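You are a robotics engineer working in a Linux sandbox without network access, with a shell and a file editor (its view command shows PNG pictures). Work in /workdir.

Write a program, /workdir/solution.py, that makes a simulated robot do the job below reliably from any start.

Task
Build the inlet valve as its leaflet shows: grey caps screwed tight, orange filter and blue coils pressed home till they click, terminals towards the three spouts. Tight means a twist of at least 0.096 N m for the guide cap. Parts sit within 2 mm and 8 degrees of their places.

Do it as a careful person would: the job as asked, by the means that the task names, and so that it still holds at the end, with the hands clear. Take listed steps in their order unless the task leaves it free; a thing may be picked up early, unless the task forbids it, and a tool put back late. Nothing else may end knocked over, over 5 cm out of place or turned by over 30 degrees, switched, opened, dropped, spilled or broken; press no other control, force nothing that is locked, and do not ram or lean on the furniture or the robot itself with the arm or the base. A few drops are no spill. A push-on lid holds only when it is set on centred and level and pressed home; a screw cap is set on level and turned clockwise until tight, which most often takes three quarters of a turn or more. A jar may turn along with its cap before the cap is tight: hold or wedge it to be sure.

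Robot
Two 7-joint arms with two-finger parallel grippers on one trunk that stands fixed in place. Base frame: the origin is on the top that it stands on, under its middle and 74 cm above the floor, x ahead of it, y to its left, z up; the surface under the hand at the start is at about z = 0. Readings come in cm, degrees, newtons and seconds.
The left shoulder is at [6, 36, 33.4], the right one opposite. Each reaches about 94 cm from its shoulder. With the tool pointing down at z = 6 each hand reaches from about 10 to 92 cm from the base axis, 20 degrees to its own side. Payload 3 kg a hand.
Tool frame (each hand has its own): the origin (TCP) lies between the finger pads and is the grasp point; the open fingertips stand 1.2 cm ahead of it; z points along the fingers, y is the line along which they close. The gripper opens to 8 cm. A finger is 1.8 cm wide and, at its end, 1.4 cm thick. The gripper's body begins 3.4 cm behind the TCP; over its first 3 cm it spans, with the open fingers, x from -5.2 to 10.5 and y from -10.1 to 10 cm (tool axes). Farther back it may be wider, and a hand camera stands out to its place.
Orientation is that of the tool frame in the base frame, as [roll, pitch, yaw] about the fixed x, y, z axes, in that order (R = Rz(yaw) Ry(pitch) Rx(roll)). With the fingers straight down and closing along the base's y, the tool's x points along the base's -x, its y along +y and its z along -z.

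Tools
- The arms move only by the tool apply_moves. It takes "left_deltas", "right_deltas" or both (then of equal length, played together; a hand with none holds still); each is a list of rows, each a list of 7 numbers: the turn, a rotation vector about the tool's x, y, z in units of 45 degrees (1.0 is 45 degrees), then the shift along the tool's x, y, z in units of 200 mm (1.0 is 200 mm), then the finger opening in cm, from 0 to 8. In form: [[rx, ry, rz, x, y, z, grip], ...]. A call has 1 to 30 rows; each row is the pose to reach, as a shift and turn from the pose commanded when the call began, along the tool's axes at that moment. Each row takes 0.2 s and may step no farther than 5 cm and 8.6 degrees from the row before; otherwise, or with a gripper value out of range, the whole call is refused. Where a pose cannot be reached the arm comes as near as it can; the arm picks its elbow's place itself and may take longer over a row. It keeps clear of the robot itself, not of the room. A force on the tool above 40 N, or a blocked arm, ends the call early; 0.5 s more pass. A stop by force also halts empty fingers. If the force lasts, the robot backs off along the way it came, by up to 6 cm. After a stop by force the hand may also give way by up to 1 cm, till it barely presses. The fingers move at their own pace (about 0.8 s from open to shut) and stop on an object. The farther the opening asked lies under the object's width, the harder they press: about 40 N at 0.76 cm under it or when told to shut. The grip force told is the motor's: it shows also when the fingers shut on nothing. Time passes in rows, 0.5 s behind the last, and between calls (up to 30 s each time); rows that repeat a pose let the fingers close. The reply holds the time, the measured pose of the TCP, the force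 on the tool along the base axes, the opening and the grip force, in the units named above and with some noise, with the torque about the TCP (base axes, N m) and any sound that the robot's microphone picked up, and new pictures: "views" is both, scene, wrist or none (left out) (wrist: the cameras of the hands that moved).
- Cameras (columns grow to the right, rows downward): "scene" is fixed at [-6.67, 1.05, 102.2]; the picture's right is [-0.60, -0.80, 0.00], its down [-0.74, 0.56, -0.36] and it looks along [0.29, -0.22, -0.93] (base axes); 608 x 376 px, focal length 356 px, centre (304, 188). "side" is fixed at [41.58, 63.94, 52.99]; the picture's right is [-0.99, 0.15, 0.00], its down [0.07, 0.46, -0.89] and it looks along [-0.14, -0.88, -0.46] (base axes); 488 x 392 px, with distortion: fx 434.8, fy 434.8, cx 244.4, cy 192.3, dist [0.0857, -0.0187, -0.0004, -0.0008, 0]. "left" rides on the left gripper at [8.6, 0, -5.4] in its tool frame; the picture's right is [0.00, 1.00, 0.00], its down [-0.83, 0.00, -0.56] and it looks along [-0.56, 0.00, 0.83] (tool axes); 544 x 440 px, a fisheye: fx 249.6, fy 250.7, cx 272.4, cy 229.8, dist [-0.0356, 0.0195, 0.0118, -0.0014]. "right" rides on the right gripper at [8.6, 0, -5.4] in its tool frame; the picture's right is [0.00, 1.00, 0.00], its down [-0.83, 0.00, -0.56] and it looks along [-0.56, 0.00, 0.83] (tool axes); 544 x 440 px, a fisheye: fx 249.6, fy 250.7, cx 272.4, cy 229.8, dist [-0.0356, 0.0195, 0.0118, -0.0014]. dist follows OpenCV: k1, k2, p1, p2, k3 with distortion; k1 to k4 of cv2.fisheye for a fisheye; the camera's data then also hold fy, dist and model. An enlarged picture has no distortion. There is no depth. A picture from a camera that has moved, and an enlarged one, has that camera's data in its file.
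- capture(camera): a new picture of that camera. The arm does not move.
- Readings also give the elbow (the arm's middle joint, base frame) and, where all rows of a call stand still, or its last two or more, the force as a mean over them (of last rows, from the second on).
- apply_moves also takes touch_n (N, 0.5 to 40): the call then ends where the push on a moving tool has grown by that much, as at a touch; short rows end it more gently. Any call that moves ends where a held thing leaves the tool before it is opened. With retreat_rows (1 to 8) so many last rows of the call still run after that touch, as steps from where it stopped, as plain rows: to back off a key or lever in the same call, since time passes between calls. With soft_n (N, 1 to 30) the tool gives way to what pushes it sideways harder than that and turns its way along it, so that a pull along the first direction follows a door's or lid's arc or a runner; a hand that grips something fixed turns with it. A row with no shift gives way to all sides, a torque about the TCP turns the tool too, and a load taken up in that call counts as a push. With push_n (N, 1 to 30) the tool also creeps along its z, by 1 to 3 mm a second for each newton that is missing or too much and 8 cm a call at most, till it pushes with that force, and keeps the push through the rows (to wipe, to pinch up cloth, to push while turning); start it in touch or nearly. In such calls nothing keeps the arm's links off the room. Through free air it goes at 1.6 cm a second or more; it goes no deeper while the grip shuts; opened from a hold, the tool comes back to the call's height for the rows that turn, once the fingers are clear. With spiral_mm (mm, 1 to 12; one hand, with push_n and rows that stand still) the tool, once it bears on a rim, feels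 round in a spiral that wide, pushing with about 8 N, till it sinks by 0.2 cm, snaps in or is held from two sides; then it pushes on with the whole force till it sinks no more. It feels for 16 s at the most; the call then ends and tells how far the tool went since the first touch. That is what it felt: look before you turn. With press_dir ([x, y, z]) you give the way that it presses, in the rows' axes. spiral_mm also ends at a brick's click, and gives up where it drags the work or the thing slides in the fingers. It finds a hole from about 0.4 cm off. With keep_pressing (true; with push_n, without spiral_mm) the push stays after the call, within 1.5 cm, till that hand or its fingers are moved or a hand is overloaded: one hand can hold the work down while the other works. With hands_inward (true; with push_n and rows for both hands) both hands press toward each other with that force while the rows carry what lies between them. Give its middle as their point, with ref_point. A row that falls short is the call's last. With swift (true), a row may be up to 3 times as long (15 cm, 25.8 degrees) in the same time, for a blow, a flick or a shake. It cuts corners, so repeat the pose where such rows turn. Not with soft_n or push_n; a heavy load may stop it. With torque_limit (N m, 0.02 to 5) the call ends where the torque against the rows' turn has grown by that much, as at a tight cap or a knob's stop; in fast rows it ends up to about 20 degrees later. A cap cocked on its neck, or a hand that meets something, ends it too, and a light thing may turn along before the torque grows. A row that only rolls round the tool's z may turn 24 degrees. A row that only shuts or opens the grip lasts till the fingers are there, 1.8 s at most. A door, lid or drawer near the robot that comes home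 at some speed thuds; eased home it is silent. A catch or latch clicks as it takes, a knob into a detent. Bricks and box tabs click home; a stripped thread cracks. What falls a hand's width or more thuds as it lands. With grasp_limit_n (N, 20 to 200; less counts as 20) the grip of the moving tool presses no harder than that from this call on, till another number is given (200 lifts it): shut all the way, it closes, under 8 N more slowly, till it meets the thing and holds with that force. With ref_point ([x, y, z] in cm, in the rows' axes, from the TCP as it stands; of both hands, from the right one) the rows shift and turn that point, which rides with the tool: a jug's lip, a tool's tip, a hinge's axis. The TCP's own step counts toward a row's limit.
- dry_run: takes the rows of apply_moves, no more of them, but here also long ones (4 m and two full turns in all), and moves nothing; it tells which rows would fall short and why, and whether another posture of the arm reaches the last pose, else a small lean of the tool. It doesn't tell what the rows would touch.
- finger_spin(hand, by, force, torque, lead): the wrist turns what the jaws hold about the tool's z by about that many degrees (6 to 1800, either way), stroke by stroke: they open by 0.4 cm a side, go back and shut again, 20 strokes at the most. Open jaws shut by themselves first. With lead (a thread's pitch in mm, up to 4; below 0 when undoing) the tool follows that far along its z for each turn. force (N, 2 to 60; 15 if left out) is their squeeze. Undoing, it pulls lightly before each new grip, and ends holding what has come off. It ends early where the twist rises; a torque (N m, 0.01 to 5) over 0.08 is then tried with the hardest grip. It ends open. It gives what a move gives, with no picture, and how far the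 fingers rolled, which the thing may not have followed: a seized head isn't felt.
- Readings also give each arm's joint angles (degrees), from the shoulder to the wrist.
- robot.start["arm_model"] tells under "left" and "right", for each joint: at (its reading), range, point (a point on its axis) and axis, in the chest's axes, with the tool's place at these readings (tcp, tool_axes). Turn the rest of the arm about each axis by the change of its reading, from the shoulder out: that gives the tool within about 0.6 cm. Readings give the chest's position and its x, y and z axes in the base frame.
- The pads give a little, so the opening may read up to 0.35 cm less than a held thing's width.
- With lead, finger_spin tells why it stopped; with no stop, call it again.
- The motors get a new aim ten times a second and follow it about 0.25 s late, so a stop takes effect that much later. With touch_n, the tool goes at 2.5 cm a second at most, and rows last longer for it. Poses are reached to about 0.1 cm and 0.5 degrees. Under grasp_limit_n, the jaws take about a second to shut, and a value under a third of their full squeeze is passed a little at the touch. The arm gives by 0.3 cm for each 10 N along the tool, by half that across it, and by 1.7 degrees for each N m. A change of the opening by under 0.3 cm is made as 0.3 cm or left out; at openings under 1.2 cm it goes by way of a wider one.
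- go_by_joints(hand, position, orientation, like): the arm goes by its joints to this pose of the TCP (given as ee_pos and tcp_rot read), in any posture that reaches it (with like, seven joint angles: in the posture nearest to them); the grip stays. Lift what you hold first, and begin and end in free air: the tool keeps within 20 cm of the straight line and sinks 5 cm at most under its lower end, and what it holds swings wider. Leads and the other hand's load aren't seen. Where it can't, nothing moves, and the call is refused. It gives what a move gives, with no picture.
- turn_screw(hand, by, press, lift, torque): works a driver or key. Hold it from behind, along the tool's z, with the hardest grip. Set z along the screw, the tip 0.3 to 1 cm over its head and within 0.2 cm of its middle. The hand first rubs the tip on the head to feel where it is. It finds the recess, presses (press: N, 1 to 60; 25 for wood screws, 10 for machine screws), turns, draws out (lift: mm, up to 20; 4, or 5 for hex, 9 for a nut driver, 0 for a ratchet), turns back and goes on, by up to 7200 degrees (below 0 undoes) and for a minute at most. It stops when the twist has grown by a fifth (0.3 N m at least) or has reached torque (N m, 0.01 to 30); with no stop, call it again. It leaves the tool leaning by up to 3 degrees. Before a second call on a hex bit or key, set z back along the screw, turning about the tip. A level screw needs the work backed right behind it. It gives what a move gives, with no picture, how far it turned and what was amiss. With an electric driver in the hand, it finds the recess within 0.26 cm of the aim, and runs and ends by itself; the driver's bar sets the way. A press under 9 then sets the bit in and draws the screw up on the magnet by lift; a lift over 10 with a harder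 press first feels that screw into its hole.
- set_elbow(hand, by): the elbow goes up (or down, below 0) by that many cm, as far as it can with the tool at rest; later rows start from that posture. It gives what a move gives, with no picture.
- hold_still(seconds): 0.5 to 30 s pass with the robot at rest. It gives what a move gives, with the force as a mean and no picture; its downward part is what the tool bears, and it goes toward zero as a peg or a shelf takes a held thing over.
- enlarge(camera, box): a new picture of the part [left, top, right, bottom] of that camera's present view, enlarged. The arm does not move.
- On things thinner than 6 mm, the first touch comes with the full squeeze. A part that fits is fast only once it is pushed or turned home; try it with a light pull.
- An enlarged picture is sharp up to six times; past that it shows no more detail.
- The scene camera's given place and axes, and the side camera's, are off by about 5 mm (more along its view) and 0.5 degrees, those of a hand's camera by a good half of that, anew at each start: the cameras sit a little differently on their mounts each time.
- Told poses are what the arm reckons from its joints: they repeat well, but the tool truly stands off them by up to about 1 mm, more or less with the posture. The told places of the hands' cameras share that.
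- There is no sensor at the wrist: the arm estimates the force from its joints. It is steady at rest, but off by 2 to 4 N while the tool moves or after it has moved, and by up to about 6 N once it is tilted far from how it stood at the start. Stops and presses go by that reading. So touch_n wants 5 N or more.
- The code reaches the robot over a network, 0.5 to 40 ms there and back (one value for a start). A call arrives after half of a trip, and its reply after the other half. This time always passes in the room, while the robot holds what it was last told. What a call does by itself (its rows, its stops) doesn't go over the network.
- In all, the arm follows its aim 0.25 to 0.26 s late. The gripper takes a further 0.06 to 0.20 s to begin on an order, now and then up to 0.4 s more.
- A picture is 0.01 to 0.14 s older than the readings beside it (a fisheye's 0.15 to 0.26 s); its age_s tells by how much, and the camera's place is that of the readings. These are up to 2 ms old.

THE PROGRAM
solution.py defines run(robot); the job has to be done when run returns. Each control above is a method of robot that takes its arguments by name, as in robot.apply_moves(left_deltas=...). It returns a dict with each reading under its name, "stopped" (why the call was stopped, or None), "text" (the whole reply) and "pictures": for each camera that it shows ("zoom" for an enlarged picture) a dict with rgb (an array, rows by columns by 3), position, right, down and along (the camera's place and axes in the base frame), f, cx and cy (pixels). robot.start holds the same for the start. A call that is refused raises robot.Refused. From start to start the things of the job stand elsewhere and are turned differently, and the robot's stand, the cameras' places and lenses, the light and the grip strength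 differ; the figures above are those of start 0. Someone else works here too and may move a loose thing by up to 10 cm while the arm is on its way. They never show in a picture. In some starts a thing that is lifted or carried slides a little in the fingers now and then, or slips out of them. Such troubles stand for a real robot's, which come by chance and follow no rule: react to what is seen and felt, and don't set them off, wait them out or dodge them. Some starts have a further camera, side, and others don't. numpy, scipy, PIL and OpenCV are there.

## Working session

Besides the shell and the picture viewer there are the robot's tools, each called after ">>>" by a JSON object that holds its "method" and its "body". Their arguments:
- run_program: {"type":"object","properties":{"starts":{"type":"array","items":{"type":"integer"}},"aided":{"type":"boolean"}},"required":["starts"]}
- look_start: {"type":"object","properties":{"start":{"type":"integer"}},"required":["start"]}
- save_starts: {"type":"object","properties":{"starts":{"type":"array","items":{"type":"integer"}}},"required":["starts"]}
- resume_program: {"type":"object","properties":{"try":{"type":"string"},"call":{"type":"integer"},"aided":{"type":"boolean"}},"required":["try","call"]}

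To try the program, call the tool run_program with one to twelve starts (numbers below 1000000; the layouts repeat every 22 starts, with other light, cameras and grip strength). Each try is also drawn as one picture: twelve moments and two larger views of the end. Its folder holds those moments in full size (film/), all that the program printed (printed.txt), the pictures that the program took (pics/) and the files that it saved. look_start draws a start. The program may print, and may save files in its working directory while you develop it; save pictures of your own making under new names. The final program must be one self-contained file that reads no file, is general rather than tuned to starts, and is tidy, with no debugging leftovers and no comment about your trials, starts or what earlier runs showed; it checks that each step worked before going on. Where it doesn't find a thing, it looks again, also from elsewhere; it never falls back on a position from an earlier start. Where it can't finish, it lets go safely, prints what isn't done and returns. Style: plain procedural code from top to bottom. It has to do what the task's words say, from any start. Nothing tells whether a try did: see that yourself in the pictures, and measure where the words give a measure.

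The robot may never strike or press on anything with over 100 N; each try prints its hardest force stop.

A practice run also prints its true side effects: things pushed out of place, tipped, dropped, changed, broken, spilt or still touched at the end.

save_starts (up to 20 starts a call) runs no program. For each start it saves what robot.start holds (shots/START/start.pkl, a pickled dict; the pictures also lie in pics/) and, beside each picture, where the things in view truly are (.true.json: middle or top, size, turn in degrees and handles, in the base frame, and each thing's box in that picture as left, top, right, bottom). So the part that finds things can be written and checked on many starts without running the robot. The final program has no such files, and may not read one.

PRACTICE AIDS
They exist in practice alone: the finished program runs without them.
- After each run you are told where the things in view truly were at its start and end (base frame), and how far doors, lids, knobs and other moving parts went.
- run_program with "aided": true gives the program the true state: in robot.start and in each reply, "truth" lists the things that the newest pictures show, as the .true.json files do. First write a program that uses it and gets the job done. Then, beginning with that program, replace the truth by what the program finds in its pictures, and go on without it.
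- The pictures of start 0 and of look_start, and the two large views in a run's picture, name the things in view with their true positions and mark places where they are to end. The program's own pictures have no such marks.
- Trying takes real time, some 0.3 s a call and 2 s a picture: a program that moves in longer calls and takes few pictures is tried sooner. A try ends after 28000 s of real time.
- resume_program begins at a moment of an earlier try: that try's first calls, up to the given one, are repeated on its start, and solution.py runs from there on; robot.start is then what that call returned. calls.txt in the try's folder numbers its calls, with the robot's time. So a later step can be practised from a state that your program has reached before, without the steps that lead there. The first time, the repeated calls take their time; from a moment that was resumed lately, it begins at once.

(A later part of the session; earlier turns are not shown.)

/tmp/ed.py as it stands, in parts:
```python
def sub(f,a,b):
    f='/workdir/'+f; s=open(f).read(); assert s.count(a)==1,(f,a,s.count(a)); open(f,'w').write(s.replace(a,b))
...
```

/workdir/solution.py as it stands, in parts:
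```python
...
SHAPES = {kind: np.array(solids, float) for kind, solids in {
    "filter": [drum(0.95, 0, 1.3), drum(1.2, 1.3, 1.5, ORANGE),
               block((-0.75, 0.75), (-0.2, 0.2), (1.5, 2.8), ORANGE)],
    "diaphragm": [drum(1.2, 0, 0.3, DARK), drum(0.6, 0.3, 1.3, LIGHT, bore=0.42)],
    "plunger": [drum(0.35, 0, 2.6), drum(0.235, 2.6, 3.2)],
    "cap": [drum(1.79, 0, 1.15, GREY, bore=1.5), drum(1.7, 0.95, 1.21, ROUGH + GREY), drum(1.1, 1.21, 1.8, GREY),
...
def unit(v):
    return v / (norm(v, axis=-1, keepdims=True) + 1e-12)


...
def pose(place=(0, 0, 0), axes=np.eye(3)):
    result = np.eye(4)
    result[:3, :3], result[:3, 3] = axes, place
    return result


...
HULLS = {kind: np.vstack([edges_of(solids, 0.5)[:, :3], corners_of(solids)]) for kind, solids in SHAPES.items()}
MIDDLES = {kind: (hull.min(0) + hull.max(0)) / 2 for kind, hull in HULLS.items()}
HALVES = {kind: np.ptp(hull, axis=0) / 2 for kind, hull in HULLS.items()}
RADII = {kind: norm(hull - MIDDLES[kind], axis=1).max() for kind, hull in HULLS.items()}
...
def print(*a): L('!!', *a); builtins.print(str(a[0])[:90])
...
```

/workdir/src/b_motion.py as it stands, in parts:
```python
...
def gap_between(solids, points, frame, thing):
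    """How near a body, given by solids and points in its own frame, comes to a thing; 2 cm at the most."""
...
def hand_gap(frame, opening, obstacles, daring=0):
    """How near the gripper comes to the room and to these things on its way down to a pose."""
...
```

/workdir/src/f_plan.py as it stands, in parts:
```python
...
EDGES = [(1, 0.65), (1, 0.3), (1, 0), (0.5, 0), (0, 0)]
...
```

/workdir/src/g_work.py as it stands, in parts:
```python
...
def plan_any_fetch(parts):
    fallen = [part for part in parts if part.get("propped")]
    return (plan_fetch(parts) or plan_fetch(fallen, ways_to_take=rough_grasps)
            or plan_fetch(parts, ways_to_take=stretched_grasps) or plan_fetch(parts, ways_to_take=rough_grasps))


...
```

>>> {"method": "resume_program", "body": {"try": "044_start58", "call": 649}}

```text
start 58: the program ran to its end; ended at 1206 s after 65 calls; force stops 0; side effects: none; picture: runs/046_start58/film.png
truly, at the start (base frame, cm): valve diaphragm middle [43.3, -26.0, 0.7], turned -122.0 degrees; valve plunger middle [25.3, -1.0, 1.9], turned 90.0 degrees; valve diaphragm middle [22.3, -17.2, 0.7], turned -125.0 degrees; valve plunger middle [29.5, -1.0, 1.9], turned 90.0 degrees; valve diaphragm middle [24.0, -30.8, 0.7], turned 24.0 degrees; valve plunger middle [33.7, -1.0, 1.9], turned 90.0 degrees; guide cap middle [41.4, -50.4, 1.3], turned -57.0 degrees; valve coil middle [19.3, -55.0, 1.4], turned -115.0 degrees; guide cap middle [46.2, -41.4, 1.3], turned -73.0 degrees; valve coil middle [16.6, -25.8, 1.4], turned 56.0 degrees; guide cap middle [34.8, -40.1, 1.3], turned 130.0 degrees; valve coil middle [27.9, -48.9, 1.4], turned -14.0 degrees; inlet filter middle [16.2, -4.2, 1.4], turned -79.0 degrees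; valve leaflet middle [61.5, -26.4, 13.3], turned -89.0 degrees; blue plug middle [32.4, 11.8, 3.1], turned 90.0 degrees
truly, at the end (base frame, cm): valve diaphragm middle [31.0, -23.5, 3.8], turned -78.0 degrees; valve plunger middle [31.0, -23.4, 5.2], turned 90.0 degrees; valve diaphragm middle [31.0, -18.3, 3.8], turned -127.0 degrees; valve plunger middle [31.1, -28.7, 5.2], turned 115.0 degrees; valve diaphragm middle [31.0, -28.7, 3.8], turned -66.0 degrees; valve plunger middle [31.0, -18.3, 5.2], turned 107.0 degrees; guide cap middle [33.4, -5.1, 2.4], turned 144.0 degrees; valve coil middle [30.3, -23.5, 6.1], turned -91.0 degrees; guide cap middle [31.0, -28.7, 5.4], turned 16.0 degrees; valve coil middle [16.6, -25.8, 1.4], turned 56.0 degrees; guide cap middle [31.0, -23.5, 5.3], turned 3.0 degrees; valve coil middle [43.0, -6.0, 1.4], turned 90.0 degrees; inlet filter middle [36.6, -23.5, 4.5], turned -91.0 degrees
```

```bash
cd /workdir; cut -c1-200 runs/045_start64/log.txt | sed 's/; the commanded.*//' | head -40; echo ======; cut -c1-200 runs/046_start58/log.txt | sed 's/; the commanded.*//' | head -50
```

```text
STEP #429
PUT cap at [49. -2.  0.] lean -0 tilt 110 cost 15.3 goal z 1.46 #429
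  #430 712s go l dq 0  [49.74 -2.38 13.98] q[ 38  22   4 120  -2  38  13] F[-1.2, -0.3, 1.9] op 1.07 40.1
  #431 716s ap l n9 {'touch_n': 8} [49.76 -2.48  5.51] q[ 38  32   3 119  -3  29  14] F[-1.4, -0.2, 2.6] op 1.07 40.0
  #432 718s ap l n6 {'touch_n': 8} [49.73 -2.47  4.28] q[ 38  34   3 119  -4  28  14] F[0.0, 0.0, 2.4] op 1.07 40.1 stopped in row 6 (left hand): TOUCH
  #433 719s ap l n1  [49.65 -2.39  4.29] q[ 38  34   3 119  -4  28  14] F[-0.3, 0.2, 2.1] op 1.77 0.0
  #434 720s ap l n1  [49.65 -2.39  4.29] q[ 38  34   3 119  -4  28  14] F[-0.3, 0.2, 2.1] op 4.57 0.1
  #435 721s ap l n2  [49.64 -2.39  6.27] q[ 38  31   3 120  -3  30  14] F[-1.7, 1.3, 0.7] op 4.57 0.1
  #436 722s ap l n2 {'touch_n': 15} [49.65 -2.38  8.29] q[ 38  28   4 120  -3  32  13] F[-2.3, 0.6, 1.6] op 4.57 0.0
  #437 723s ap l n2  [49.64 -2.35 13.95] q[ 37  21   4 121  -2  38  13] F[0.0, -0.4, 1.6] op 4.57 0.1
STEP #437
TAKE cap left at [49.02 -2.06  1.31] hold 0 0 ((0, 0), (0, 0), False) lean -0 fits False cost 8.1 open 2.8 way 2 h14 #437 real 735
  #438 726s ap l n1  [49.66 -2.36 13.95] q[ 37  21   4 121  -2  38  13] F[-0.1, -0.2, 1.8] op 2.77 0.1
  #439 728s go l dq 9  [59.87 11.56 39.05] q[ 16  -2  11 117 -17  51 -64] F[-0.9, -1.6, 0.4] op 2.77 0.0
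  #440 731s go l dq 2  [49.74 -2.45 13.99] q[ -22   51   69  116  -58   58 -133] F[-2.0, 0.6, 1.7] op 2.77 0.0
 fit[0] look_at cap share 0.28 at [49.38 -2.03  1.31] tilt 110.5 moved [0.36 0.03 0.  ] [0.   0.   1.33] 
 search look_at cap 0.81 [50.56 -2.67  1.31] off 1.66 tilt 110
 fit[1] look_at cap share 0.89 at [50.45 -2.62  1.27] tilt 113.5 moved [-0.11  0.05 -0.05] [1.49 2.55 0.33] 
  #443 733s ap l n1  [49.72 -2.46 13.98] q[ -22   51   69  116  -58   58 -133] F[-2.0, 0.6, 1.7] op 2.77 0.1
  #444 734s ap l n1  [51.23 -3.09 13.98] q[ -20   52   68  112  -58   60 -134] F[-2.5, -0.3, 1.7] op 2.77 0.1
  #445 738s ap l n10 {'touch_n': 8} [51.2  -3.08  4.55] q[ -14   59   58  111  -67   52 -130] F[-2.1, 1.4, 1.2] op 2.77 0.1
  #446 740s ap l n3 {'touch_n': 8} [51.24 -3.03  1.96] q[ -12   61   55  109  -68   51 -130] F[-0.1, 0.4, 0.8] op 2.77 0.0
  #447 741s ap l n4 {'touch_n': 8} [51.22 -3.02  1.51] q[ -12   62   55  109  -68   51 -129] F[-1.0, -0.4, 0.9] op 2.77 0.1
  #448 742s ap l n1 {'grasp_limit_n': 200} [51.21 -3.02  1.52] q[ -12   62   55  109  -69   50 -129] F[-1.0, -0.3, 1.2] op 1.07 40.2
  #449 744s ap l n2 {'touch_n': 15} [51.16 -3.04  3.5 ] q[ -13   60   57  110  -67   51 -130] F[-0.2, 0.0, 1.3] op 1.07 40.0
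  #450 745s ap l n4  [51.22 -3.05 14.  ] q[ -20   52   68  113  -58   59 -134] F[-1.3, 0.2, 1.2] op 1.07 40.7
 fit[2] look_at_held cap share 0.68 at [50.46 -2.63 13.78] tilt 109.8 moved [-0.03 -0.   -0.04] [-0.12  0.51  0.32] 
STEP #452
PUT cap at [49. -2.  0.] lean -65 tilt 45 cost 10.4 goal z 3.76 #452
  #453 750s go l dq 2  [49.19 -1.03  9.29] q[  2  36  48 123 -87  58 -83] F[-1.5, -1.8, 1.5] op 1.07 39.7
  #454 752s go l dq 0  [49.14 -2.   13.95] q[  21   24   31  133 -118   60  -32] F[-3.0, -1.5, 2.2] op 1.07 39.8
  #455 754s ap l n7 {'touch_n': 8} [49.21 -1.97  7.78] q[  23   33   28  130 -123   65  -27] F[-1.7, -0.8, 2.1] op 1.07 40.0
  #456 756s ap l n6 {'touch_n': 8} [49.13 -2.01  5.81] q[  24   36   27  129 -125   66  -26] F[-4.0, -0.6, 3.1] op 1.07 39.3
 fit[3] look_at_held cap share 0.59 at [49.   -1.99  5.06] tilt 45.1 moved [ 0.1  -0.02 -0.  ] [-0.04  0.39  0.12] 
  #459 762s ap l n16 {'touch_n': 6} [49.17 -1.96  3.6 ] q[  25   40   26  127 -126   67  -25] F[-2.5, -1.0, 4.0] op 1.07 40.1 stopped in row 16 (left hand): TOUCH
  #460 763s ap l n1  [49.17 -2.    3.59] q[  25   40   26  127 -127   67  -25] F[-2.5, -0.5, 4.0] op 1.77 0.0
  #461 764s ap l n1  [49.17 -2.    3.58] q[  25   40   26  127 -127   67  -25] F[-2.5, -0.5, 4.0] op 4.57 0.0
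  #462 765s ap l n3  [47.39 -1.99  4.47] q[  26   38   27  130 -125   68  -24] F[-3.1, -1.9, 2.6] op 4.57 0.0
  #463 766s ap l n2 {'touch_n': 15} [47.37 -1.94  6.45] q[  25   34   28  131 -123   66  -25] F[-3.5, -0.6, 3.7] op 4.57 0.0
  #464 767s ap l n3  [47.32 -1.96 13.96] q[  23   22   30  135 -117   60  -31] F[-2.0, -0.9, 3.1] op 4.57 0.1
======
STEP #649
INSERT ('coil', 0.0, 0.0) #649
  #650 1107s go l dq 0  [ 37.96 -23.54  13.92] q[59 35  3 97 -2 48 63] F[0.1, -1.9, 1.7] op 3.14 32.2
 fit[0] seen_shift cap share 0.88 at [ 30.99 -23.5    5.22] tilt 0.2 moved [ 0.07  0.03 -0.01] [ 0.   -0.02 -0.  ] 
  #653 1109s ap l n3  [ 30.92 -23.5   13.97] q[ 63  30   4 105  -3  44  69] F[1.7, -0.9, 1.8] op 3.14 31.7
  #654 1111s ap l n3 {'touch_n': 8} [ 31.01 -23.54  11.22] q[ 63  33   4 105  -3  42  69] F[-0.9, -1.6, 2.4] op 3.14 31.8
 fit[1] look_at_held coil share 0.90 at [ 30.29 -23.56  10.12] tilt 1.1 moved [ 0.   -0.03  0.03] [-0.41  0.63  0.73] 
 goal [ 31.01 -23.5    7.19]
  #657 1114s ap l n1 {'touch_n': 8} [ 31.01 -23.46  10.65] q[ 63  34   4 106  -3  40  69] F[-0.3, -1.4, 1.9] op 3.14 31.7
  #658 1116s ap l n29 {'touch_n': 6} [ 31.02 -23.52   9.92] q[ 63  35   4 105  -4  40  70] F[-1.5, -0.4, 2.2] op 3.14 31.5 stopped in row 9 (left hand): TOUCH
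  #659 1123s ap l n3 {'push_n': 10, 'spiral_mm': 3} [ 31.02 -23.46   7.39] q[ 63  37   4 105  -4  37  70] F[-0.5, -0.1, 1.4] op 3.14 31.9 the left tool went since the first touch: [0.01, 0.04, 0.01] s
  #660 1125s ap l n8 {'push_n': 30} [ 31.01 -23.47   7.24] q[ 64  38   4 105  -4  37  70] F[-6.5, 14.5, 28.9] op 3.14 32.1 heard: snap
 LEFT coil [0.   0.03 0.05] True
  #661 1126s ap l n3  [ 31.01 -23.47   7.24] q[ 64  38   4 105  -4  37  70] F[-3.2, 6.8, 15.8] op 3.14 31.9
  #662 1128s ap l n1  [ 31.01 -23.46   7.23] q[ 63  38   4 105  -4  37  70] F[-0.1, -0.5, 0.3] op 3.84 0.0
  #663 1129s ap l n2 {'touch_n': 15} [ 30.98 -23.44   8.6 ] q[ 63  36   4 106  -4  38  70] F[0.3, -1.1, 0.0] op 3.84 0.1
  #664 1130s ap l n2  [ 31.06 -23.49  13.97] q[ 63  30   5 106  -3  44  69] F[0.5, -1.7, 1.1] op 3.84 0.1
 fit[2] share_from coil share 0.91 at [ 30.29 -23.51   6.15] tilt 0.2 moved [-0.01 -0.01  0.05] [-0.15 -0.36 -1.25] 
STEP #666
TAKE coil right at [ 27.83 -48.95   1.4 ] hold 0 0 ((0, 0), (0, 0), False) lean 30 fits False cost 6.1 open 4.8 way 2 h12 #666 real 1140
  #667 1134s ap r n1  [ 48.9  -35.95  65.63] q[  0 -25   0 100   0  90   0] F[-0.5, -0.1, -2.4] op 4.87 0.1
  #668 1136s go l dq 0  [ 47.25 -13.45  28.75] q[ 47  17   4 104  -3  56  52] F[1.3, -1.4, 0.6] op 3.84 0.1
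  #669 1137s go l dq 2  [52.96 -5.7  36.03] q[ 41  10   1 104  -2  61  43] F[0.8, -1.4, 2.7] op 3.84 0.0
  #670 1138s go l dq 4  [56.44  2.86 42.92] q[ 36   2  -2 103  -1  66  34] F[0.0, -2.1, 2.6] op 3.84 0.1
  #671 1141s go l dq 0  [48.96 36.01 65.74] q[  0 -25   0 100   0  90   0] F[-0.6, -2.3, 0.5] op 3.84 0.1
  #672 1144s go r dq 1  [ 48.63 -33.27  68.65] q[  7 -26  -2  98  -3  88   0] F[0.3, -1.6, -1.8] op 4.87 0.1
  #673 1145s go r dq 1  [ 48.16 -30.76  71.81] q[ 15 -27  -4  96  -6  87   0] F[0.2, -0.7, -1.4] op 4.87 0.1
  #674 1146s go r dq 0  [ 47.3  -28.43  74.91] q[ 24 -28  -6  94 -10  85   0] F[0.0, -0.5, -1.5] op 4.87 0.1
  #675 1147s go r dq 1  [ 46.32 -26.4   77.97] q[ 33 -30  -9  92 -14  83   0] F[0.1, -0.2, -1.2] op 4.87 0.2
  #676 1148s go r dq 1  [ 51.19 -27.44  75.68] q[ 36 -27 -13  95 -22  76  -7] F[-0.9, -0.3, -0.4] op 4.87 0.0
  #677 1148s go r dq 0  [ 55.52 -27.52  73.32] q[ 43 -25 -19  98 -31  70 -12] F[-0.7, 0.3, 0.1] op 4.87 0.0
  #678 1149s go r dq 3  [ 59.26 -26.5   70.68] q[ 47 -22 -23 101 -39  62 -19] F[-1.3, 0.5, -0.7] op 4.87 0.0
  #679 1150s go r dq 3  [ 62.23 -24.52  67.86] q[ 52 -20 -28 104 -48  55 -25] F[0.1, 0.4, -0.7] op 4.87 0.0
  #680 1151s go r dq 4  [ 64.37 -21.49  64.67] q[ 58 -18 -32 108 -57  48 -30] F[-0.8, -0.8, -1.4] op 4.87 0.1
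  #681 1152s go r dq 1  [ 65.62 -17.84  61.18] q[ 67 -16 -40 110 -66  42 -36] F[-0.5, 1.1, -0.8] op 4.87 0.1
  #682 1153s go r dq 5  [ 65.86 -13.79  57.12] q[ 69 -12 -42 113 -74  34 -42] F[-0.7, 0.2, -0.3] op 4.87 0.1
  #683 1154s go r dq 4  [64.95 -9.7  52.68] q[ 76 -10 -48 116 -83  28 -48] F[-1.1, 1.0, -1.8] op 4.87 0.0
  #684 1157s go r dq 1  [ 33.83 -11.56  18.71] q[ 128    6  -94  141 -157  -25  -94] F[-0.4, -0.7, -0.9] op 4.87 0.1
  #685 1159s go r dq 3  [ 28.07 -48.    11.98] q[  72   39  -81  153 -159  -25 -104] F[0.2, -0.2, -1.3] op 4.87 0.0
 search look_at coil 0.96 [ 27.92 -48.97   1.4 ] off 0.09 tilt 0
 fit[3] look_at coil share 0.83 at [ 27.87 -48.96   1.4 ] tilt 0.0 moved [-0.06  0.01  0.  ] [-0.    0.01 -3.79] 
  #688 1162s ap r n1  [ 28.07 -47.99  11.98] q[  72   39  -81  153 -159  -25 -104] F[-0.1, -0.3, -1.6] op 4.87 0.0
  #689 1162s ap r n1  [ 28.07 -47.99  11.98] q[  72   40  -82  153 -157  -25 -106] F[0.0, -0.4, -1.5] op 4.87 0.0
  #690 1165s ap r n7 {'touch_n': 8} [ 28.16 -47.92   5.47] q[  58   43  -65  152 -147  -16 -110] F[0.5, -1.5, -0.7] op 4.87 0.1
  #691 1167s ap r n3 {'touch_n': 8} [ 28.04 -47.99   2.93] q[  51   44  -58  151 -145  -13 -112] F[1.1, -1.1, -1.0] op 4.87 0.0
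  #692 1168s ap r n4 {'touch_n': 8} [ 28.19 -48.03   2.38] q[  51   45  -57  150 -144  -12 -111] F[0.7, -1.2, -1.2] op 4.87 0.0
  #693 1169s ap r n1 {'grasp_limit_n': 200} [ 28.19 -48.03   2.38] q[  51   45  -57  150 -144  -12 -111] F[0.8, -1.1, -1.0] op 3.14 32.0
  #694 1171s ap r n2 {'touch_n': 15} [ 28.15 -48.     4.37] q[  55   44  -62  151 -146  -15 -111] F[1.6, -1.4, -2.8] op 3.14 31.8
  #695 1172s ap r n3  [ 28.13 -47.96  11.98] q[  73   42  -84  154 -152  -26 -112] F[1.3, -1.6, -3.1] op 3.14 31.8
 fit[4] look_at_held coil share 0.87 at [ 27.89 -48.96  10.81] tilt 5.5 moved [ 0.06 -0.02  0.17] [ 0.02  5.58 -0.15] 
```

```bash
cd /workdir; ./mk.sh; python dev/names.py | tail -2; wc -l solution.py; grep -n -i -E "truth|pickle|open\(|debug|trial|start [0-9]|earlier run|todo|harness|time\.sleep" solution.py; awk 'length>130' solution.py | wc -l; grep -n "print(" solution.py; sed -n 60,340p src/a_geometry.py; cat src/c_camera.py
```

```text
undefined set()
unused ['run']
2205 solution.py
1017:    def placed(trial):
1018:        return pivot @ small_change(trial[:6]) @ local, first_mount @ small_change(trial[6:])
1024:            trials = [placed(values + step) for step in steps]
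1032:                                           for frame, lens in trials]) / (0.01 * band))
4
1146:            print(trouble)
2158:        print(trouble)
2205:    print("Not done: " + ", ".join(missing) if missing else "The valve is built.")
    return x, y, 0, 0, radius, bore, foot, top, colour


def block(xs, ys, zs, colour=PLAIN, corner=0.0, bore=0.0):
    return (np.mean(xs), np.mean(ys), np.ptp(xs) / 2 - corner, np.ptp(ys) / 2 - corner, corner, bore,
            min(zs), max(zs), colour)


SEATS = (5.2, 0.0, -5.2)
INLET = 5.6
SHAPES = {kind: np.array(solids, float) for kind, solids in {
    "filter": [drum(0.95, 0, 1.3), drum(1.2, 1.3, 1.5, ORANGE),
               block((-0.75, 0.75), (-0.2, 0.2), (1.5, 2.8), ORANGE)],
    "diaphragm": [drum(1.2, 0, 0.3, DARK), drum(0.6, 0.3, 1.3, LIGHT, bore=0.42)],
    "plunger": [drum(0.35, 0, 2.6), drum(0.235, 2.6, 3.2)],
    "cap": [drum(1.79, 0, 1.15, GREY, bore=1.5), drum(1.7, 0.95, 1.21, ROUGH + GREY), drum(1.1, 1.21, 1.8, GREY),
            drum(0.575, 1.8, 4.65, GREY)],
    "coil": [block((-0.75, 0.75), (-1.62, 1.62), (0, 2.8), LIGHT, bore=0.6),
             block((-1.4, 1.4), (-1.5, 1.5), (0.12, 2.68), BLUE, corner=0.3, bore=0.6),
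             block((1.4, 1.9), (-1.1, 1.1), (1.2, 2.37), BLUE),
             block((1.9, 2.8), (0.23, 0.87), (1.76, 1.84)), block((1.9, 2.8), (-0.87, -0.23), (1.76, 1.84))],
    "rack": [block((-6, 6), (-1.6, 1.6), (0, 1.2), WOOD)],
    "valve": [block((-5.1, 7.93), (-10.82, 10.82), (0, 1.02), LIGHT),
              block((-0.72, 0.72), (-8, 8), (1, 2.51)), block((0, INLET - 1.1), (-0.72, 0.72), (1, 2.51)),
              drum(1.33, 1, 4.34, bore=1.0, x=INLET)]
    + [block((-1, 1), (8 * side, 10.6 * side), (1, 2.9), ROUGH) for side in (-1, 1)]
    + [solid for y in SEATS for solid in (
        drum(1.7, 1, 2.9, y=y), drum(1.43, 2.9, 3.58, bore=1.23, y=y), drum(0.36, 3.12, 3.13, DARK, y=y),
        block((-4.3, -1.5), (y - 0.55, y + 0.55), (1.3, 2.5), ROUGH))],
    "stand": [block((-11, 7.5), (-4.5, 4.5), (0, 12), corner=2)]
    + [solid for y in (-36, 36) for solid in (
        drum(7.4, 0, 4, x=6, y=y), drum(0, 6.7, 14, x=6, y=y),
        block((-10, 5), (y - 9.8, y + 9.8), (0, 3), corner=1),
        block((-9, 5), (y - 7.5, y + 7.5), (3, 12), corner=3))],
}.items()}
STAND_MARGINS = np.array([2.0] + [1.0, 10.15, 1.0, 1.5] * 2)  # that the robot keeps from the solids of its stand
CAMERA_POLE = np.array([[0.0, 0.0, 10.0], [-20.0, 0.0, 85.0]])


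def hand_solids(opening):
    """The gripper in its tool frame; the two fingertips come first."""
    half = opening / 2
    fingers = [block((-x, x), (side * (half + inner), side * (half + outer)), zs)
               for x, inner, outer, zs in ((0.88, 0, 1.45, (-0.55, 1.2)), (0.95, 0.75, 2.05, (-1.4, -0.55)),
                                           (1.05, 0.75, 2.65, (-3.4, -1.4))) for side in (-1, 1)]
    return np.array(fingers + [block((-2.6, 2.6), (-10.2, 10.2), (-10.3, -3.4), corner=1),
                               block((-5.2, -2.6), (-2.5, 2.5), (-10, -4.6)),
                               block((7.2, 9.7), (-1.3, 1.3), (-7.8, -5.2)),
                               block((9.7, 10.6), (-1.3, 1.3), (-7.8, -6.2)),
                               block((2.6, 6.8), (-0.6, 0.6), (-10.3, -6))])


# ---------------------------------------------------------------- what is known at present

X, Y, Z = np.eye(3)
robot = None
now = {}  # the latest readings
asked = {}  # the opening asked of each hand
refused = {hand: [] for hand in HANDS}  # postures that the robot would not go to or on from
unfinished = []  # the goals that a hand has set out for without getting its work there done
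given_up = []  # the kind of part of each search that was in vain
heard = []  # the sounds that the microphone has picked up
held = {}  # the part that a hand holds, with its pose in the tool frame
lenses = {}  # a first picture of each hand's camera, for its data
mount = {}  # how far each hand's camera sits off its told place
bench_tint = {}  # the colour of the bench in each hand's camera
things = []  # the valve, the rack and the parts that lie about or are fitted
bench = {}  # the map: the walls, and whatever else stands on the bench
usable = []  # the hands whose cameras are calibrated; the first one builds the valve


class Trouble(Exception):
    """A step that did not work out and may be tried again."""


# ---------------------------------------------------------------- geometry

def dot(a, b):
    return (a * b).sum(-1)


def unit(v):
    return v / (norm(v, axis=-1, keepdims=True) + 1e-12)


def angle_between(a, b):
    return np.degrees(np.arccos(np.clip(dot(unit(a), unit(b)), -1, 1)))


def heading(direction):
    return np.degrees(np.arctan2(direction[1], direction[0]))


def pose(place=(0, 0, 0), axes=np.eye(3)):
    result = np.eye(4)
    result[:3, :3], result[:3, 3] = axes, place
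    return result


def turn(axis, degrees):
    return pose(axes=Rotation.from_rotvec(axis * degrees, degrees=True).as_matrix())


def spin_of(change):
    return Rotation.from_matrix(change[:3, :3]).as_rotvec(degrees=True)


def carry(frame, points):
    return np.asarray(points) @ frame[:3, :3].T + frame[:3, 3]


def raised(frame, height):
    return pose(height * Z) @ frame


def pointing_down(yaw, lean=0.0):
    """The tool's attitude with its camera towards yaw; a lean above zero lowers the camera."""
    return turn(Z, yaw) @ turn(X, 180) @ turn(Y, -lean)


def distances(solids, points):
    """The signed distance of each point to each solid."""
    off = points[..., None, :2] - solids[:, :2]
    out = np.abs(off) - solids[:, 2:4]
    ox, oy = out[..., 0], out[..., 1]
    side = np.hypot(np.maximum(ox, 0), np.maximum(oy, 0)) + np.minimum(np.maximum(ox, oy), 0) - solids[:, 4]
    side = np.where(solids[:, 5] > 0, np.maximum(side, solids[:, 5] - np.hypot(off[..., 0], off[..., 1])), side)
    up = np.maximum(solids[:, 6] - points[..., None, 2], points[..., None, 2] - solids[:, 7])
    return np.hypot(np.maximum(side, 0), np.maximum(up, 0)) + np.minimum(np.maximum(side, up), 0)


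def edges_of(solids, spacing):
    """Points along the edges of solids, each with the edge's direction."""
    rows = []
    for x, y, hx, hy, radius, bore, foot, top, _ in solids:
        rim = []
        for r, ax, ay in ((radius, hx, hy), (bore, 0, 0)):
            count = 4 * int(np.ceil(np.pi * r / 2 / spacing))
            for a in (np.arange(count) + 0.5) * 2 * np.pi / max(count, 1):
                c, s = np.cos(a), np.sin(a)
                rim.append((r * c + ax * np.sign(c), r * s + ay * np.sign(s), -s, c))
        for side in (-1, 1):
            rim += [(t, side * (hy + radius), 1, 0) for t in spread(-hx, hx, spacing)]
            rim += [(side * (hx + radius), t, 0, 1) for t in spread(-hy, hy, spacing)]
        rows += [(x + u, y + v, z, du, dv, 0) for u, v, du, dv in rim for z in (foot, top)]
        if radius == 0:
            rows += [(x + u, y + v, z, 0, 0, 1) for u in (-hx, hx) for v in (-hy, hy)
                     for z in spread(foot, top, spacing)]
    return np.array(rows)


def spread(low, high, spacing):
    count = int(np.ceil((high - low) / spacing))
    return low + (np.arange(count) + 0.5) * (high - low) / max(count, 1)


def corners_of(solids):
    return np.array([(x + u * (hx + 0.7 * r), y + v * (hy + 0.7 * r), z) for x, y, hx, hy, r, _, foot, top, _ in solids
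                     for u in (-1, 1) for v in (-1, 1) for z in (foot, top)])


HULLS = {kind: np.vstack([edges_of(solids, 0.5)[:, :3], corners_of(solids)]) for kind, solids in SHAPES.items()}
MIDDLES = {kind: (hull.min(0) + hull.max(0)) / 2 for kind, hull in HULLS.items()}
HALVES = {kind: np.ptp(hull, axis=0) / 2 for kind, hull in HULLS.items()}
RADII = {kind: norm(hull - MIDDLES[kind], axis=1).max() for kind, hull in HULLS.items()}


def middle(thing):
    return carry(thing["pose"], MIDDLES[thing["kind"]])


def resting(kind, attitude, place):
    """The pose of a part in this attitude that touches the bench, its middle over place."""
    centre = carry(attitude, MIDDLES[kind])
    return pose((place[0] - centre[0], place[1] - centre[1], -carry(attitude, HULLS[kind])[:, 2].min())) @ attitude


def tilt_of(thing):
    return angle_between(thing["pose"][:3, 2], Z)


# ---------------------------------------------------------------- kinematics

LINKS = np.array([pose(offset * X) @ turn(X, 90 * twist) @ pose(length * Z)
                  for offset, twist, length in zip(LINK_OFFSET, LINK_TWIST, LINK_LENGTH)])


def joint_signs(hand):
    m = MIRROR[hand]
    return np.array([m, 1, m, -1, m, -1, m])


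def link_frames(hand, joints):
    """Axes and origins of the seven links for each posture; the last is the tool's."""
    angles = np.radians(np.atleast_2d(joints) * joint_signs(hand) + [0, 0, 0, 0, 0, 180, 180])
    turns = np.zeros((len(angles), 7, 4, 4)) + np.eye(4)
    turns[..., 0, 0] = turns[..., 1, 1] = np.cos(angles)
    turns[..., 1, 0], turns[..., 0, 1] = np.sin(angles), -np.sin(angles)
    frames = LINKS @ turns
    for j in range(1, 7):
        frames[:, j] = frames[:, j - 1] @ frames[:, j]
    frames[:, 6, :, 3] += TOOL_LENGTH * frames[:, 6, :, 2]
    return frames[..., :3, :3], frames[..., :3, 3] + SHOULDER[hand]


def tool_at(hand, joints):
    axes, origins = link_frames(hand, joints)
    return pose(origins[0, 6], axes[0, 6])


def postures(hand, goal):
    """The postures that reach a pose, for all settings of the last joint in steps."""
    last = np.tile(np.arange(LIMITS[6, 0] + 2, LIMITS[6, 1], 5.0), 4)
    wrist_side = np.repeat([1, 1, -1, -1], len(last) // 4)
    shoulder_side = np.repeat([1, -1, 1, -1], len(last) // 4)
    t7 = np.radians(MIRROR[hand] * last + 180)[:, None]
    x6, y6 = np.cos(t7) * goal[:3, 0] - np.sin(t7) * goal[:3, 1], -goal[:3, 2]
    span = goal[:3, 3] + TOOL_LENGTH * y6 - LINK_OFFSET[6] * x6 - SHOULDER[hand]
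    length = norm(span, axis=1)
    upper, fore = np.hypot(LINK_LENGTH[2], LINK_OFFSET[3]), np.hypot(LINK_LENGTH[4], LINK_OFFSET[3])
    upper_bend, fore_bend = np.arctan2(LINK_OFFSET[3], LINK_LENGTH[2]), np.arctan2(LINK_OFFSET[3], LINK_LENGTH[4])
    with np.errstate(invalid="ignore"):
        t4 = np.arccos((upper ** 2 + fore ** 2 - length ** 2) / (2 * upper * fore)) - np.pi - upper_bend - fore_bend
        beta = np.arccos((fore ** 2 + length ** 2 - upper ** 2) / (2 * fore * length)) + fore_bend
        dx, dy = dot(span, x6), dot(span, y6)
        t6 = np.pi / 2 - np.arctan2(dy, dx) - wrist_side * np.arccos(length * np.cos(beta) / np.hypot(dx, dy))
    s6, c6, s4, c4 = (f(t)[:, None] for t in (t6, t4) for f in (np.sin, np.cos))
    z5, x5 = s6 * x6 + c6 * y6, c6 * x6 - s6 * y6
    x4 = -unit(span - dot(span, z5)[:, None] * z5)
    z4 = np.cross(x4, z5)
    z3, x3 = s4 * x4 + c4 * z5, c4 * x4 - s4 * z5
    angles = np.stack([np.arctan2(shoulder_side * z3[:, 1], shoulder_side * z3[:, 0]),
                       shoulder_side * np.arccos(np.clip(z3[:, 2], -1, 1)),
                       np.arctan2(-shoulder_side * z4[:, 2], -shoulder_side * x3[:, 2]), t4,
                       np.arctan2(-dot(x5, z4), dot(x5, x4)), t6 - np.pi, t7[:, 0]], 1)
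    joints = (np.degrees(angles) * joint_signs(hand) + 180) % 360 - 180
    joints[:, 6] = last
    return joints[leeway(joints) > 0]


def leeway(joints):
    """How far the tightest joint is from the end of its range."""
    return np.minimum(joints - LIMITS[:, 0], LIMITS[:, 1] - joints).min(-1)


def jacobians(hand, axes, origins):
    """How the tool moves for each joint; a radian of its turn counts as 20 cm."""
    spins = axes[..., 2] * joint_signs(hand)[:, None]
    return np.concatenate([np.cross(spins, origins[:, 6:] - origins), 20 * spins], -1)


def follow(hand, joints, goal):
    """Where postures end when the tool goes straight to a pose nearby, and how far each falls short."""
    for _ in range(4):
        axes, origins = link_frames(hand, joints)
        spin = np.cross(axes[:, 6].transpose(0, 2, 1), goal[:3, :3].T).sum(1) / 2
        short = np.hstack([goal[:3, 3] - origins[:, 6], 20 * spin])
        rates = jacobians(hand, axes, origins)
        step = rates @ np.linalg.solve(rates.transpose(0, 2, 1) @ rates + 0.5 * np.eye(6), short[..., None])
        joints = joints + np.degrees(np.clip(step[..., 0], -0.3, 0.3))
    return joints, norm(short, axis=1)


def tool(hand):
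    return pose(now[hand + "_ee_pos"], Rotation.from_euler("xyz", now[hand + "_tcp_rot"], degrees=True).as_matrix())


def joints_of(hand):
    return np.array(now[hand + "_joint angles"], float)


def other(hand):
    return HANDS[1 - HANDS.index(hand)]




# ---------------------------------------------------------------- cameras

def view_of(picture, hand):
    """A hand camera's picture with the pose at which the camera is told to be."""
    told = pose(picture["position"], np.column_stack([picture[axis] for axis in ("right", "down", "along")]))
    return dict(picture, hand=hand, told=told, tool=tool(hand), opening=now[hand + "_opening"])


def camera_of(view):
    return view["told"] @ mount[view["hand"]]


def pixels(view, points, camera=None):
    """Where points of the base frame show in a picture."""
    camera = camera_of(view) if camera is None else camera
    local = (points - camera[:3, 3]) @ camera[:3, :3]
    if view.get("model") == "fisheye":
        angle = np.minimum(np.arctan2(np.hypot(local[..., :1], local[..., 1:2]), local[..., 2:]), 1.5)
        flat = unit(local[..., :2]) * angle * np.polyval([*view["dist"][::-1], 1], angle ** 2)
    else:
        flat = local[..., :2] / np.maximum(local[..., 2:], 0.1)
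    return flat * (view["f"], view.get("fy", view["f"])) + (view["cx"], view["cy"])


def sample(image, places):
    """The image's values at a grid of pixel places, zero outside of it."""
    if not places.size:
        return np.zeros(places.shape[:2] + image.shape[2:])
    return cv2.remap(image, places.astype(np.float32), None, cv2.INTER_LINEAR)


def let_settle():
    """Waits till a picture shows the arm at rest."""
    if not now["settled"]:
        command("hold_still", seconds=0.5)


def wide_view(hand):
    let_settle()
    view = view_of(command("capture", camera=hand)["pictures"][hand], hand)
    if hand not in bench_tint:
        learn_bench_tint(view)
    return view


def close_view(hand, point, radius):
    """An enlarged picture of what lies within a radius of a point."""
    let_settle()
    lens = lenses[hand]
    camera = tool(hand) @ inv(lens["tool"]) @ lens["told"] @ mount[hand]
    half = lens["f"] * np.arctan(radius / norm(point - camera[:3, 3]))
    size = np.array(lens["rgb"].shape[1::-1]) - 1.0
    centre = np.clip(pixels(lens, point, camera), half, size - half)
    return view_of(command("enlarge", camera=hand, box=[*map(float, centre - half), *map(float, centre + half)])
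                   ["pictures"]["zoom"], hand)
```

```bash
cd /workdir; cat src/e_survey.py
```

```text
# ---------------------------------------------------------------- taking stock of the bench

COUNTS = {"valve": 1, "rack": 1, "coil": 3, "filter": 1, "cap": 3, "diaphragm": 3, "plunger": 3}
CLUES = {"valve": LIGHT, "rack": WOOD, "coil": BLUE, "filter": ORANGE, "cap": GREY, "diaphragm": GREY, "plunger": PLAIN}
RACK_HOLES = ((-4.2, 0, 0.3), (0, 0, 0.3), (4.2, 0, 0.3))
GOOD_MATCH = 0.6
ON_BENCH = (0.5, 0.5, 0.01, 0.1, 0.1, 8)
POSTS = ((34, 10), (29, -14), (34, -38), (29, -62))
OTHER_POSTS = ((24, -50), (40, -26), (24, -2), (38, 22))
OUTLOOKS = ((54, -48, 0), (54, -18, 0), (54, 12, 0), (34, 30, 90))  # x, y and yaw of a tool that looks back aslant


def all_of(kind):
    return [thing for thing in things if thing["kind"] == kind]


def forget(thing):
    things[:] = [known for known in things if known is not thing]


def map_grid(step, height=0.0):
    xs, ys = (np.arange(0, count, step) for count in MAP_CELLS[:2])
    return MAP_CORNER + np.stack(np.meshgrid(xs, ys, [height], indexing="ij"), -1)[:, :, 0]


def likely_places(view, kind):
    """The places where a picture shows a blob of the thing's colour and size, with some bench around it, that
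    is not a part that is known already."""
    grid, size = map_grid(0.4, HALVES[kind].min()), RADII[kind] / 0.4
    places, parts = pixels(view, grid), [thing for thing in things if thing["kind"] in FITS]
    known = painted_over(np.zeros(view["rgb"].shape[:2], np.uint8), view, parts, 5)
    clue, top = sample(colour_map(view, CLUES[kind]) * (1 - known), places), sample(colour_map(view, BENCH), places)
    blob = cv2.GaussianBlur(clue, (0, 0), size / 4) - cv2.GaussianBlur(clue, (0, 0), size)
    peaks = (blob == ndimage.maximum_filter(blob, int(size) + 1)) & (blob > 0.2)
    return grid[peaks & (cv2.GaussianBlur(top, (0, 0), 1.3 * size) > 0.15)]


def likely_matches(kind, views):
    """The score, pose and picture of each match for a thing that is not known yet, the best first."""
    found = [(*search(view, kind, place, 0.5 * RADII[kind] + 0.3), view) for view in views for place in likely_places(view, kind)]
    return sorted(found, key=lambda match: -match[0])


def find(kind, views):
    """Adds the best matches in these pictures to the things known, as many as are missing."""
    found = []
    for score, frame, view in likely_matches(kind, views) if len(all_of(kind)) < COUNTS[kind] else []:
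        if score > GOOD_MATCH:
            thing = dict(kind=kind, pose=frame)
            share = fit([view], thing, ON_BENCH, widths=(0.3, 0.2, 0.1))
            found.append((score + share * (kind not in FITS), thing))
    for _, thing in sorted(found, key=lambda match: -match[0]):
        if len(all_of(kind)) < COUNTS[kind] and not any(norm(middle(thing) - middle(known)) < 1.5 for known in things):
            things.append(thing)


def clear_map():
    """Begins the map anew: whatever has not been seen is taken to be in the way."""
    bench["heights"] = np.where(distances(SHAPES["stand"], map_grid(1)).min(-1) < 6, 0, TALLEST)
    bench["bare"], bench["side edge"] = np.zeros(MAP_CELLS[:2], bool), np.inf


def draw_map(views):
    """Carves the room above the bench by the rays that reach it, and sets the walls where the bench ends."""
    grid, fine, heights = map_grid(1), map_grid(0.2)[::5], bench["heights"]
    for view in views:
        bare = cv2.morphologyEx((colour_map(view, BENCH) > 0.7).astype(np.uint8), cv2.MORPH_OPEN, np.ones((3, 3)))
        _, labels, stats, _ = cv2.connectedComponentsWithStats(bare, connectivity=4)
        bare = bare * (stats[:, cv2.CC_STAT_AREA] > 600)[labels]
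        seen = sample(cv2.erode(bare, np.ones((3, 3))), pixels(view, fine)) > 0
        bench["bare"] |= seen[:, ::5]
        near = fine[0, :, 1] > view["told"][1, 3] - 40
        bench["side edge"] = fine[0, near & (seen.sum(0) > 15), 1].min(initial=bench["side edge"])
        passed = cv2.erode(cv2.dilate(painted_over(bare, view, things, 9), np.ones((5, 5))), np.ones((9, 9)))
        for height in range(TALLEST):
            heights[(sample(passed, pixels(view, grid + height * Z)) > 0) & (heights > height)] = height
    # Rays also pass under the sides of a slanted board, so each thing is taken to be as tall there as further in.
    inside = heights * (grid[..., 1] > bench["side edge"] + 4)
    heights = np.maximum(heights, ndimage.maximum_filter1d(inside, 17) * (inside > 1))
    free = heights[..., None] <= np.arange(MAP_CELLS[2])
    bench["distance"] = np.where(free, ndimage.distance_transform_edt(free) - 0.5, 0.5 - ndimage.distance_transform_edt(~free))
    arms = np.vstack([balls_at(hand, posture)[0] for hand in HANDS for posture in (joints_of(hand), PARKED)])
    taken = [carry(thing["pose"], HULLS[thing["kind"]])[:, 1].min() - 0.2 for thing in things]
    bench["side wall"] = min(bench["side edge"], arms[:, 1].min() - 5, *taken)
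    bench["far wall"] = grid[bench["bare"].sum(1) > 10, 0, 0].max(initial=arms[:, 0].max() + 8)


def attempted(step, *arguments):
    """The result of a step, which is tried again after a trouble; None if it keeps failing."""
    for _ in range(3):
        try:
            return step(*arguments)
        except Trouble as trouble:
            print(trouble)
    return None


def look_from(frames):
    """Takes a hand to one of these poses, the earlier the better, and maps what it sees; None if it can't."""
    post = cheapest([dict(cost=number // 2, hand=hand, way=[frame])
                     for hand in usable or HANDS for number, frame in enumerate(frames)],
                    lambda act: add_way(act, [(0, act["way"])]))
    if post is None:
        return None
    travel(post["hand"], post["posture"])
    bench["views"].append(wide_view(post["hand"]))
    draw_map(bench["views"][-1:])
    return post["hand"]


def scan(posts):
    """Looks straight down at the bench from over these places, and returns the enlarged pictures."""
    attitudes = [pointing_down(yaw, -CAMERA_SLANT) for yaw in (0, 180, 90, 270)]
    views = []
    for x, y in posts:
        if y > bench["side wall"] - 6:
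            y = max(y, bench["side wall"] + 17)
            hand = attempted(look_from, [pose((x, y, 42) - carry(attitude, CAMERA)) @ attitude for attitude in attitudes])
            if hand:
                views += [dict(close_view(hand, aim, 16), aim=aim, posture=joints_of(hand))
                          for aim in np.array([(x - 12, y, 0.0), (x + 12, y, 0.0)])]
    return views


def calibrate(hand):
    """Finds how a camera sits on its hand by turning the wrist over the valve, or else over the rack."""
    options = [dict(cost=(HOVER - height) / 4 + 6 * (thing["kind"] == "rack"), hand=hand, thing=thing,
                    way=[pose(thing["pose"][:3, 3] + height * Z) @ pointing_down(yaw) @ pose(-back * X) for back in (0, 7, 0)])
               for thing in all_of("valve") + all_of("rack") for height in HOVERS for yaw in range(0, 360, 30)]
    post = cheapest(options, lambda act: add_way(act, [(0, act["way"])]))
    if post is None:
        return False
    thing, views = post["thing"], []
    rolls = sorted((-165, -45, 75), key=lambda roll: -abs(roll - post["posture"][6]))
    for roll in rolls:
        travel(hand, np.append(post["posture"][:6], roll))
        if hand not in bench_tint:
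            wide_view(hand)
        views.append(close_view(hand, middle(thing), 8.5))
    travel(hand, post["posture"])
    move(hand, post["way"][1])
    views.append(close_view(hand, middle(thing), 8.5))
    return fit(views, thing, (0.7, 0.7, 0.02, 0.1, 0.1, 2), widths=(0.7, 0.5, 0.3, 0.2, 0.12, 0.07, 0.04, 0.03),
               camera_leeways=(0.3,) * 6) > 0.4


def take_stock():
    """Finds the valve, the rack and the parts, maps what else is there, and calibrates the cameras."""
    bench["views"], bench["survey"] = [], []
    views = bench["survey"]
    clear_map()
    draw_map([])
    for posts in (POSTS, OTHER_POSTS):
        if not (all_of("valve") and all_of("rack")):
            views += scan(posts)
            find("valve", bench["views"])
            find("rack", bench["views"])
    if not (all_of("valve") and all_of("rack")):
        raise Trouble("the valve or the plungers' rack is not to be seen")
    draw_map(bench["views"])
    for x, y, yaw in OUTLOOKS:
        y = max(y, bench["side wall"] + 15)
        attempted(look_from, [pose((x - back, y, 40)) @ pointing_down(yaw) for back in (0, 2, 4, 6, 8)])
    usable.extend([hand for hand in sorted(HANDS, key=change_cost) if attempted(calibrate, hand)])
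    rack = all_of("rack")[0]
    fit([min(views, key=lambda view: norm(pixels(view, middle(rack)) - view["rgb"].shape[0] / 2))], rack, ON_BENCH,
        widths=(0.5, 0.3, 0.2, 0.1))
    things.extend(dict(kind="plunger", pose=rack["pose"] @ pose(hole), propped=True) for hole in RACK_HOLES)
    for kind in COUNTS:
        find(kind, views)
    bench["laid out"] = [dict(thing) for thing in things[2:] if not thing.get("propped")]
    clear_map()
    draw_map(bench["views"])
```

```bash
cd /workdir; awk 'length>128 {print FILENAME": "FNR": "$0}' src/*.py
```

```text
src/b_motion.py: 193:         if "part" in act and goal[2, 2] > -0.9 and all(hand_gap(goal @ pose(-far * Z), opening, things) > 0.1 for far in (1.5, 3, 5)):
src/d_vision.py: 181:         seen_from = MIDDLES[kind] + unit(np.round(towards * min(7, 14 / RADII[kind]))) * 2 ** (round(2 * np.log2(norm(eye - place))) / 2)
src/e_survey.py: 42:     found = [(*search(view, kind, place, 0.5 * RADII[kind] + 0.3), view) for view in views for place in likely_places(view, kind)]
src/f_plan.py: 141:         options = (grasp_of(part, *bearing, lean, (sign * a, sign * b), side, shallow) for a, b in EDGES[:len(EDGES) + min(sign, 0)])
src/f_plan.py: 148:     grid = MIDDLES[kind] + np.stack(np.meshgrid(*[np.arange(-half, half, 0.1) for half in HALVES[kind] + 0.4], indexing="ij"), -1)
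src/f_plan.py: 172:     for yaw, lean, ahead, deep in product(range(0, 360, 15), (0, 14, -14, 28, -28), (0, 0.7, -0.7, 1.3, -1.3, 1.8, -1.8), depths):
src/f_plan.py: 179:                        span=width, daring=daring, cost=abs(lean) / 20 + abs(ahead) + slant / 8 + 3 * (ends[:, 2].max() + daring))
src/f_plan.py: 194:     if gap_between(*hand_model(round(act["width"] + 0.3, 1)), goal, gripped) < 0.05 or (act["span"] > act["width"] + 0.2 and any(
src/g_work.py: 380:         plan = plan or alone and plan_any_fetch([near for near in around if hand_gap(alone["goal"], alone["opening"], [near]) < 0.3])
```

```bash
cd /workdir; cp solution.py /tmp/before_wrap.py; cat > /tmp/e3.py <<'EOF'
exec(open('/workdir/dev/ed.py').read())
sub('src/b_motion.py','''goal[2, 2] > -0.9 and all(hand_gap(goal @ pose(-far * Z)''','''goal[2, 2] > -0.9 and all(
                hand_gap(goal @ pose(-far * Z)''')
sub('src/d_vision.py','''        seen_from = MIDDLES[kind] + unit(np.round(towards * min(7, 14 / RADII[kind]))) * 2 ** (round(2 * np.log2(norm(eye - place))) / 2)
''','''        seen_from = (MIDDLES[kind] + unit(np.round(towards * min(7, 14 / RADII[kind])))
                     * 2 ** (round(2 * np.log2(norm(eye - place))) / 2))
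''')
sub('src/e_survey.py','''0.3), view) for view in views for place in likely_places''','''0.3), view)
             for view in views for place in likely_places''')
F='src/f_plan.py'
sub(F,'''side, shallow) for a, b in EDGES[''','''side, shallow)
                   for a, b in EDGES[''')
sub(F,'''    grid = MIDDLES[kind] + np.stack(np.meshgrid(*[np.arange(-half, half, 0.1) for half in HALVES[kind] + 0.4], indexing="ij"), -1)
''','''    grid = MIDDLES[kind] + np.stack(np.meshgrid(*[np.arange(-half, half, 0.1) for half in HALVES[kind] + 0.4],
                                                indexing="ij"), -1)
''')
sub(F,'''(0, 14, -14, 28, -28), (0, 0.7,''','''(0, 14, -14, 28, -28),
                                          (0, 0.7,''')
sub(F,'''span=width, daring=daring, cost=''','''span=width, daring=daring,
                       cost=''')
sub(F,'''< 0.05 or (act["span"] > act["width"] + 0.2 and any(
            gap_between(SHAPES[kind], HULLS[kind], gripped["pose"], thing) < 0 for thing in others)):''','''< 0.05 or (
            act["span"] > act["width"] + 0.2
            and any(gap_between(SHAPES[kind], HULLS[kind], gripped["pose"], thing) < 0 for thing in others)):''')
sub('src/g_work.py','''plan_any_fetch([near for near in around if hand_gap(''','''plan_any_fetch(
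            [near for near in around if hand_gap(''')
EOF
python /tmp/e3.py; ./mk.sh; python - <<'EOF'
import ast
a,b=[ast.dump(ast.parse(open(f).read())) for f in ('/tmp/before_wrap.py','/workdir/solution.py')]
print('same program:',a==b)
s=open('/workdir/solution.py').read(); print('harness' in s, 'RESUME' in s, max(map(len,s.split('\n'))))
import numpy as np
S={}; exec(s,S)
calls=[]
class R:
    class Refused(Exception): pass
    def apply_moves(self,**k): calls.append(k); return dict(text='',stopped=None)
S['robot']=R(); S['asked']['left']=0.0
S['now'].update({'left_ee_pos':[30.97,-23.5,7.28],'left_tcp_rot':[180,0,180],'left_force':[-4.9,13.5,30.0]})
S['look']=None; S['check_grip']=lambda:None; S['lower']=lambda *a:None
print(S['press_home']('left',S['raised'](S['tool']('left'),-0.1),'coil'))
k=calls[-1]; print(len(calls),{a:b for a,b in k.items() if a!='left_deltas'},len(k['left_deltas']),np.round(k['left_deltas'][-1],4))
EOF
cp solution.py /tmp/final_candidate.py
```

```text
same program: True
False False 128
False
4 {'push_n': 30} 11 [ 0.     -0.     -0.      0.0037  0.0101  0.      0.    ]
```

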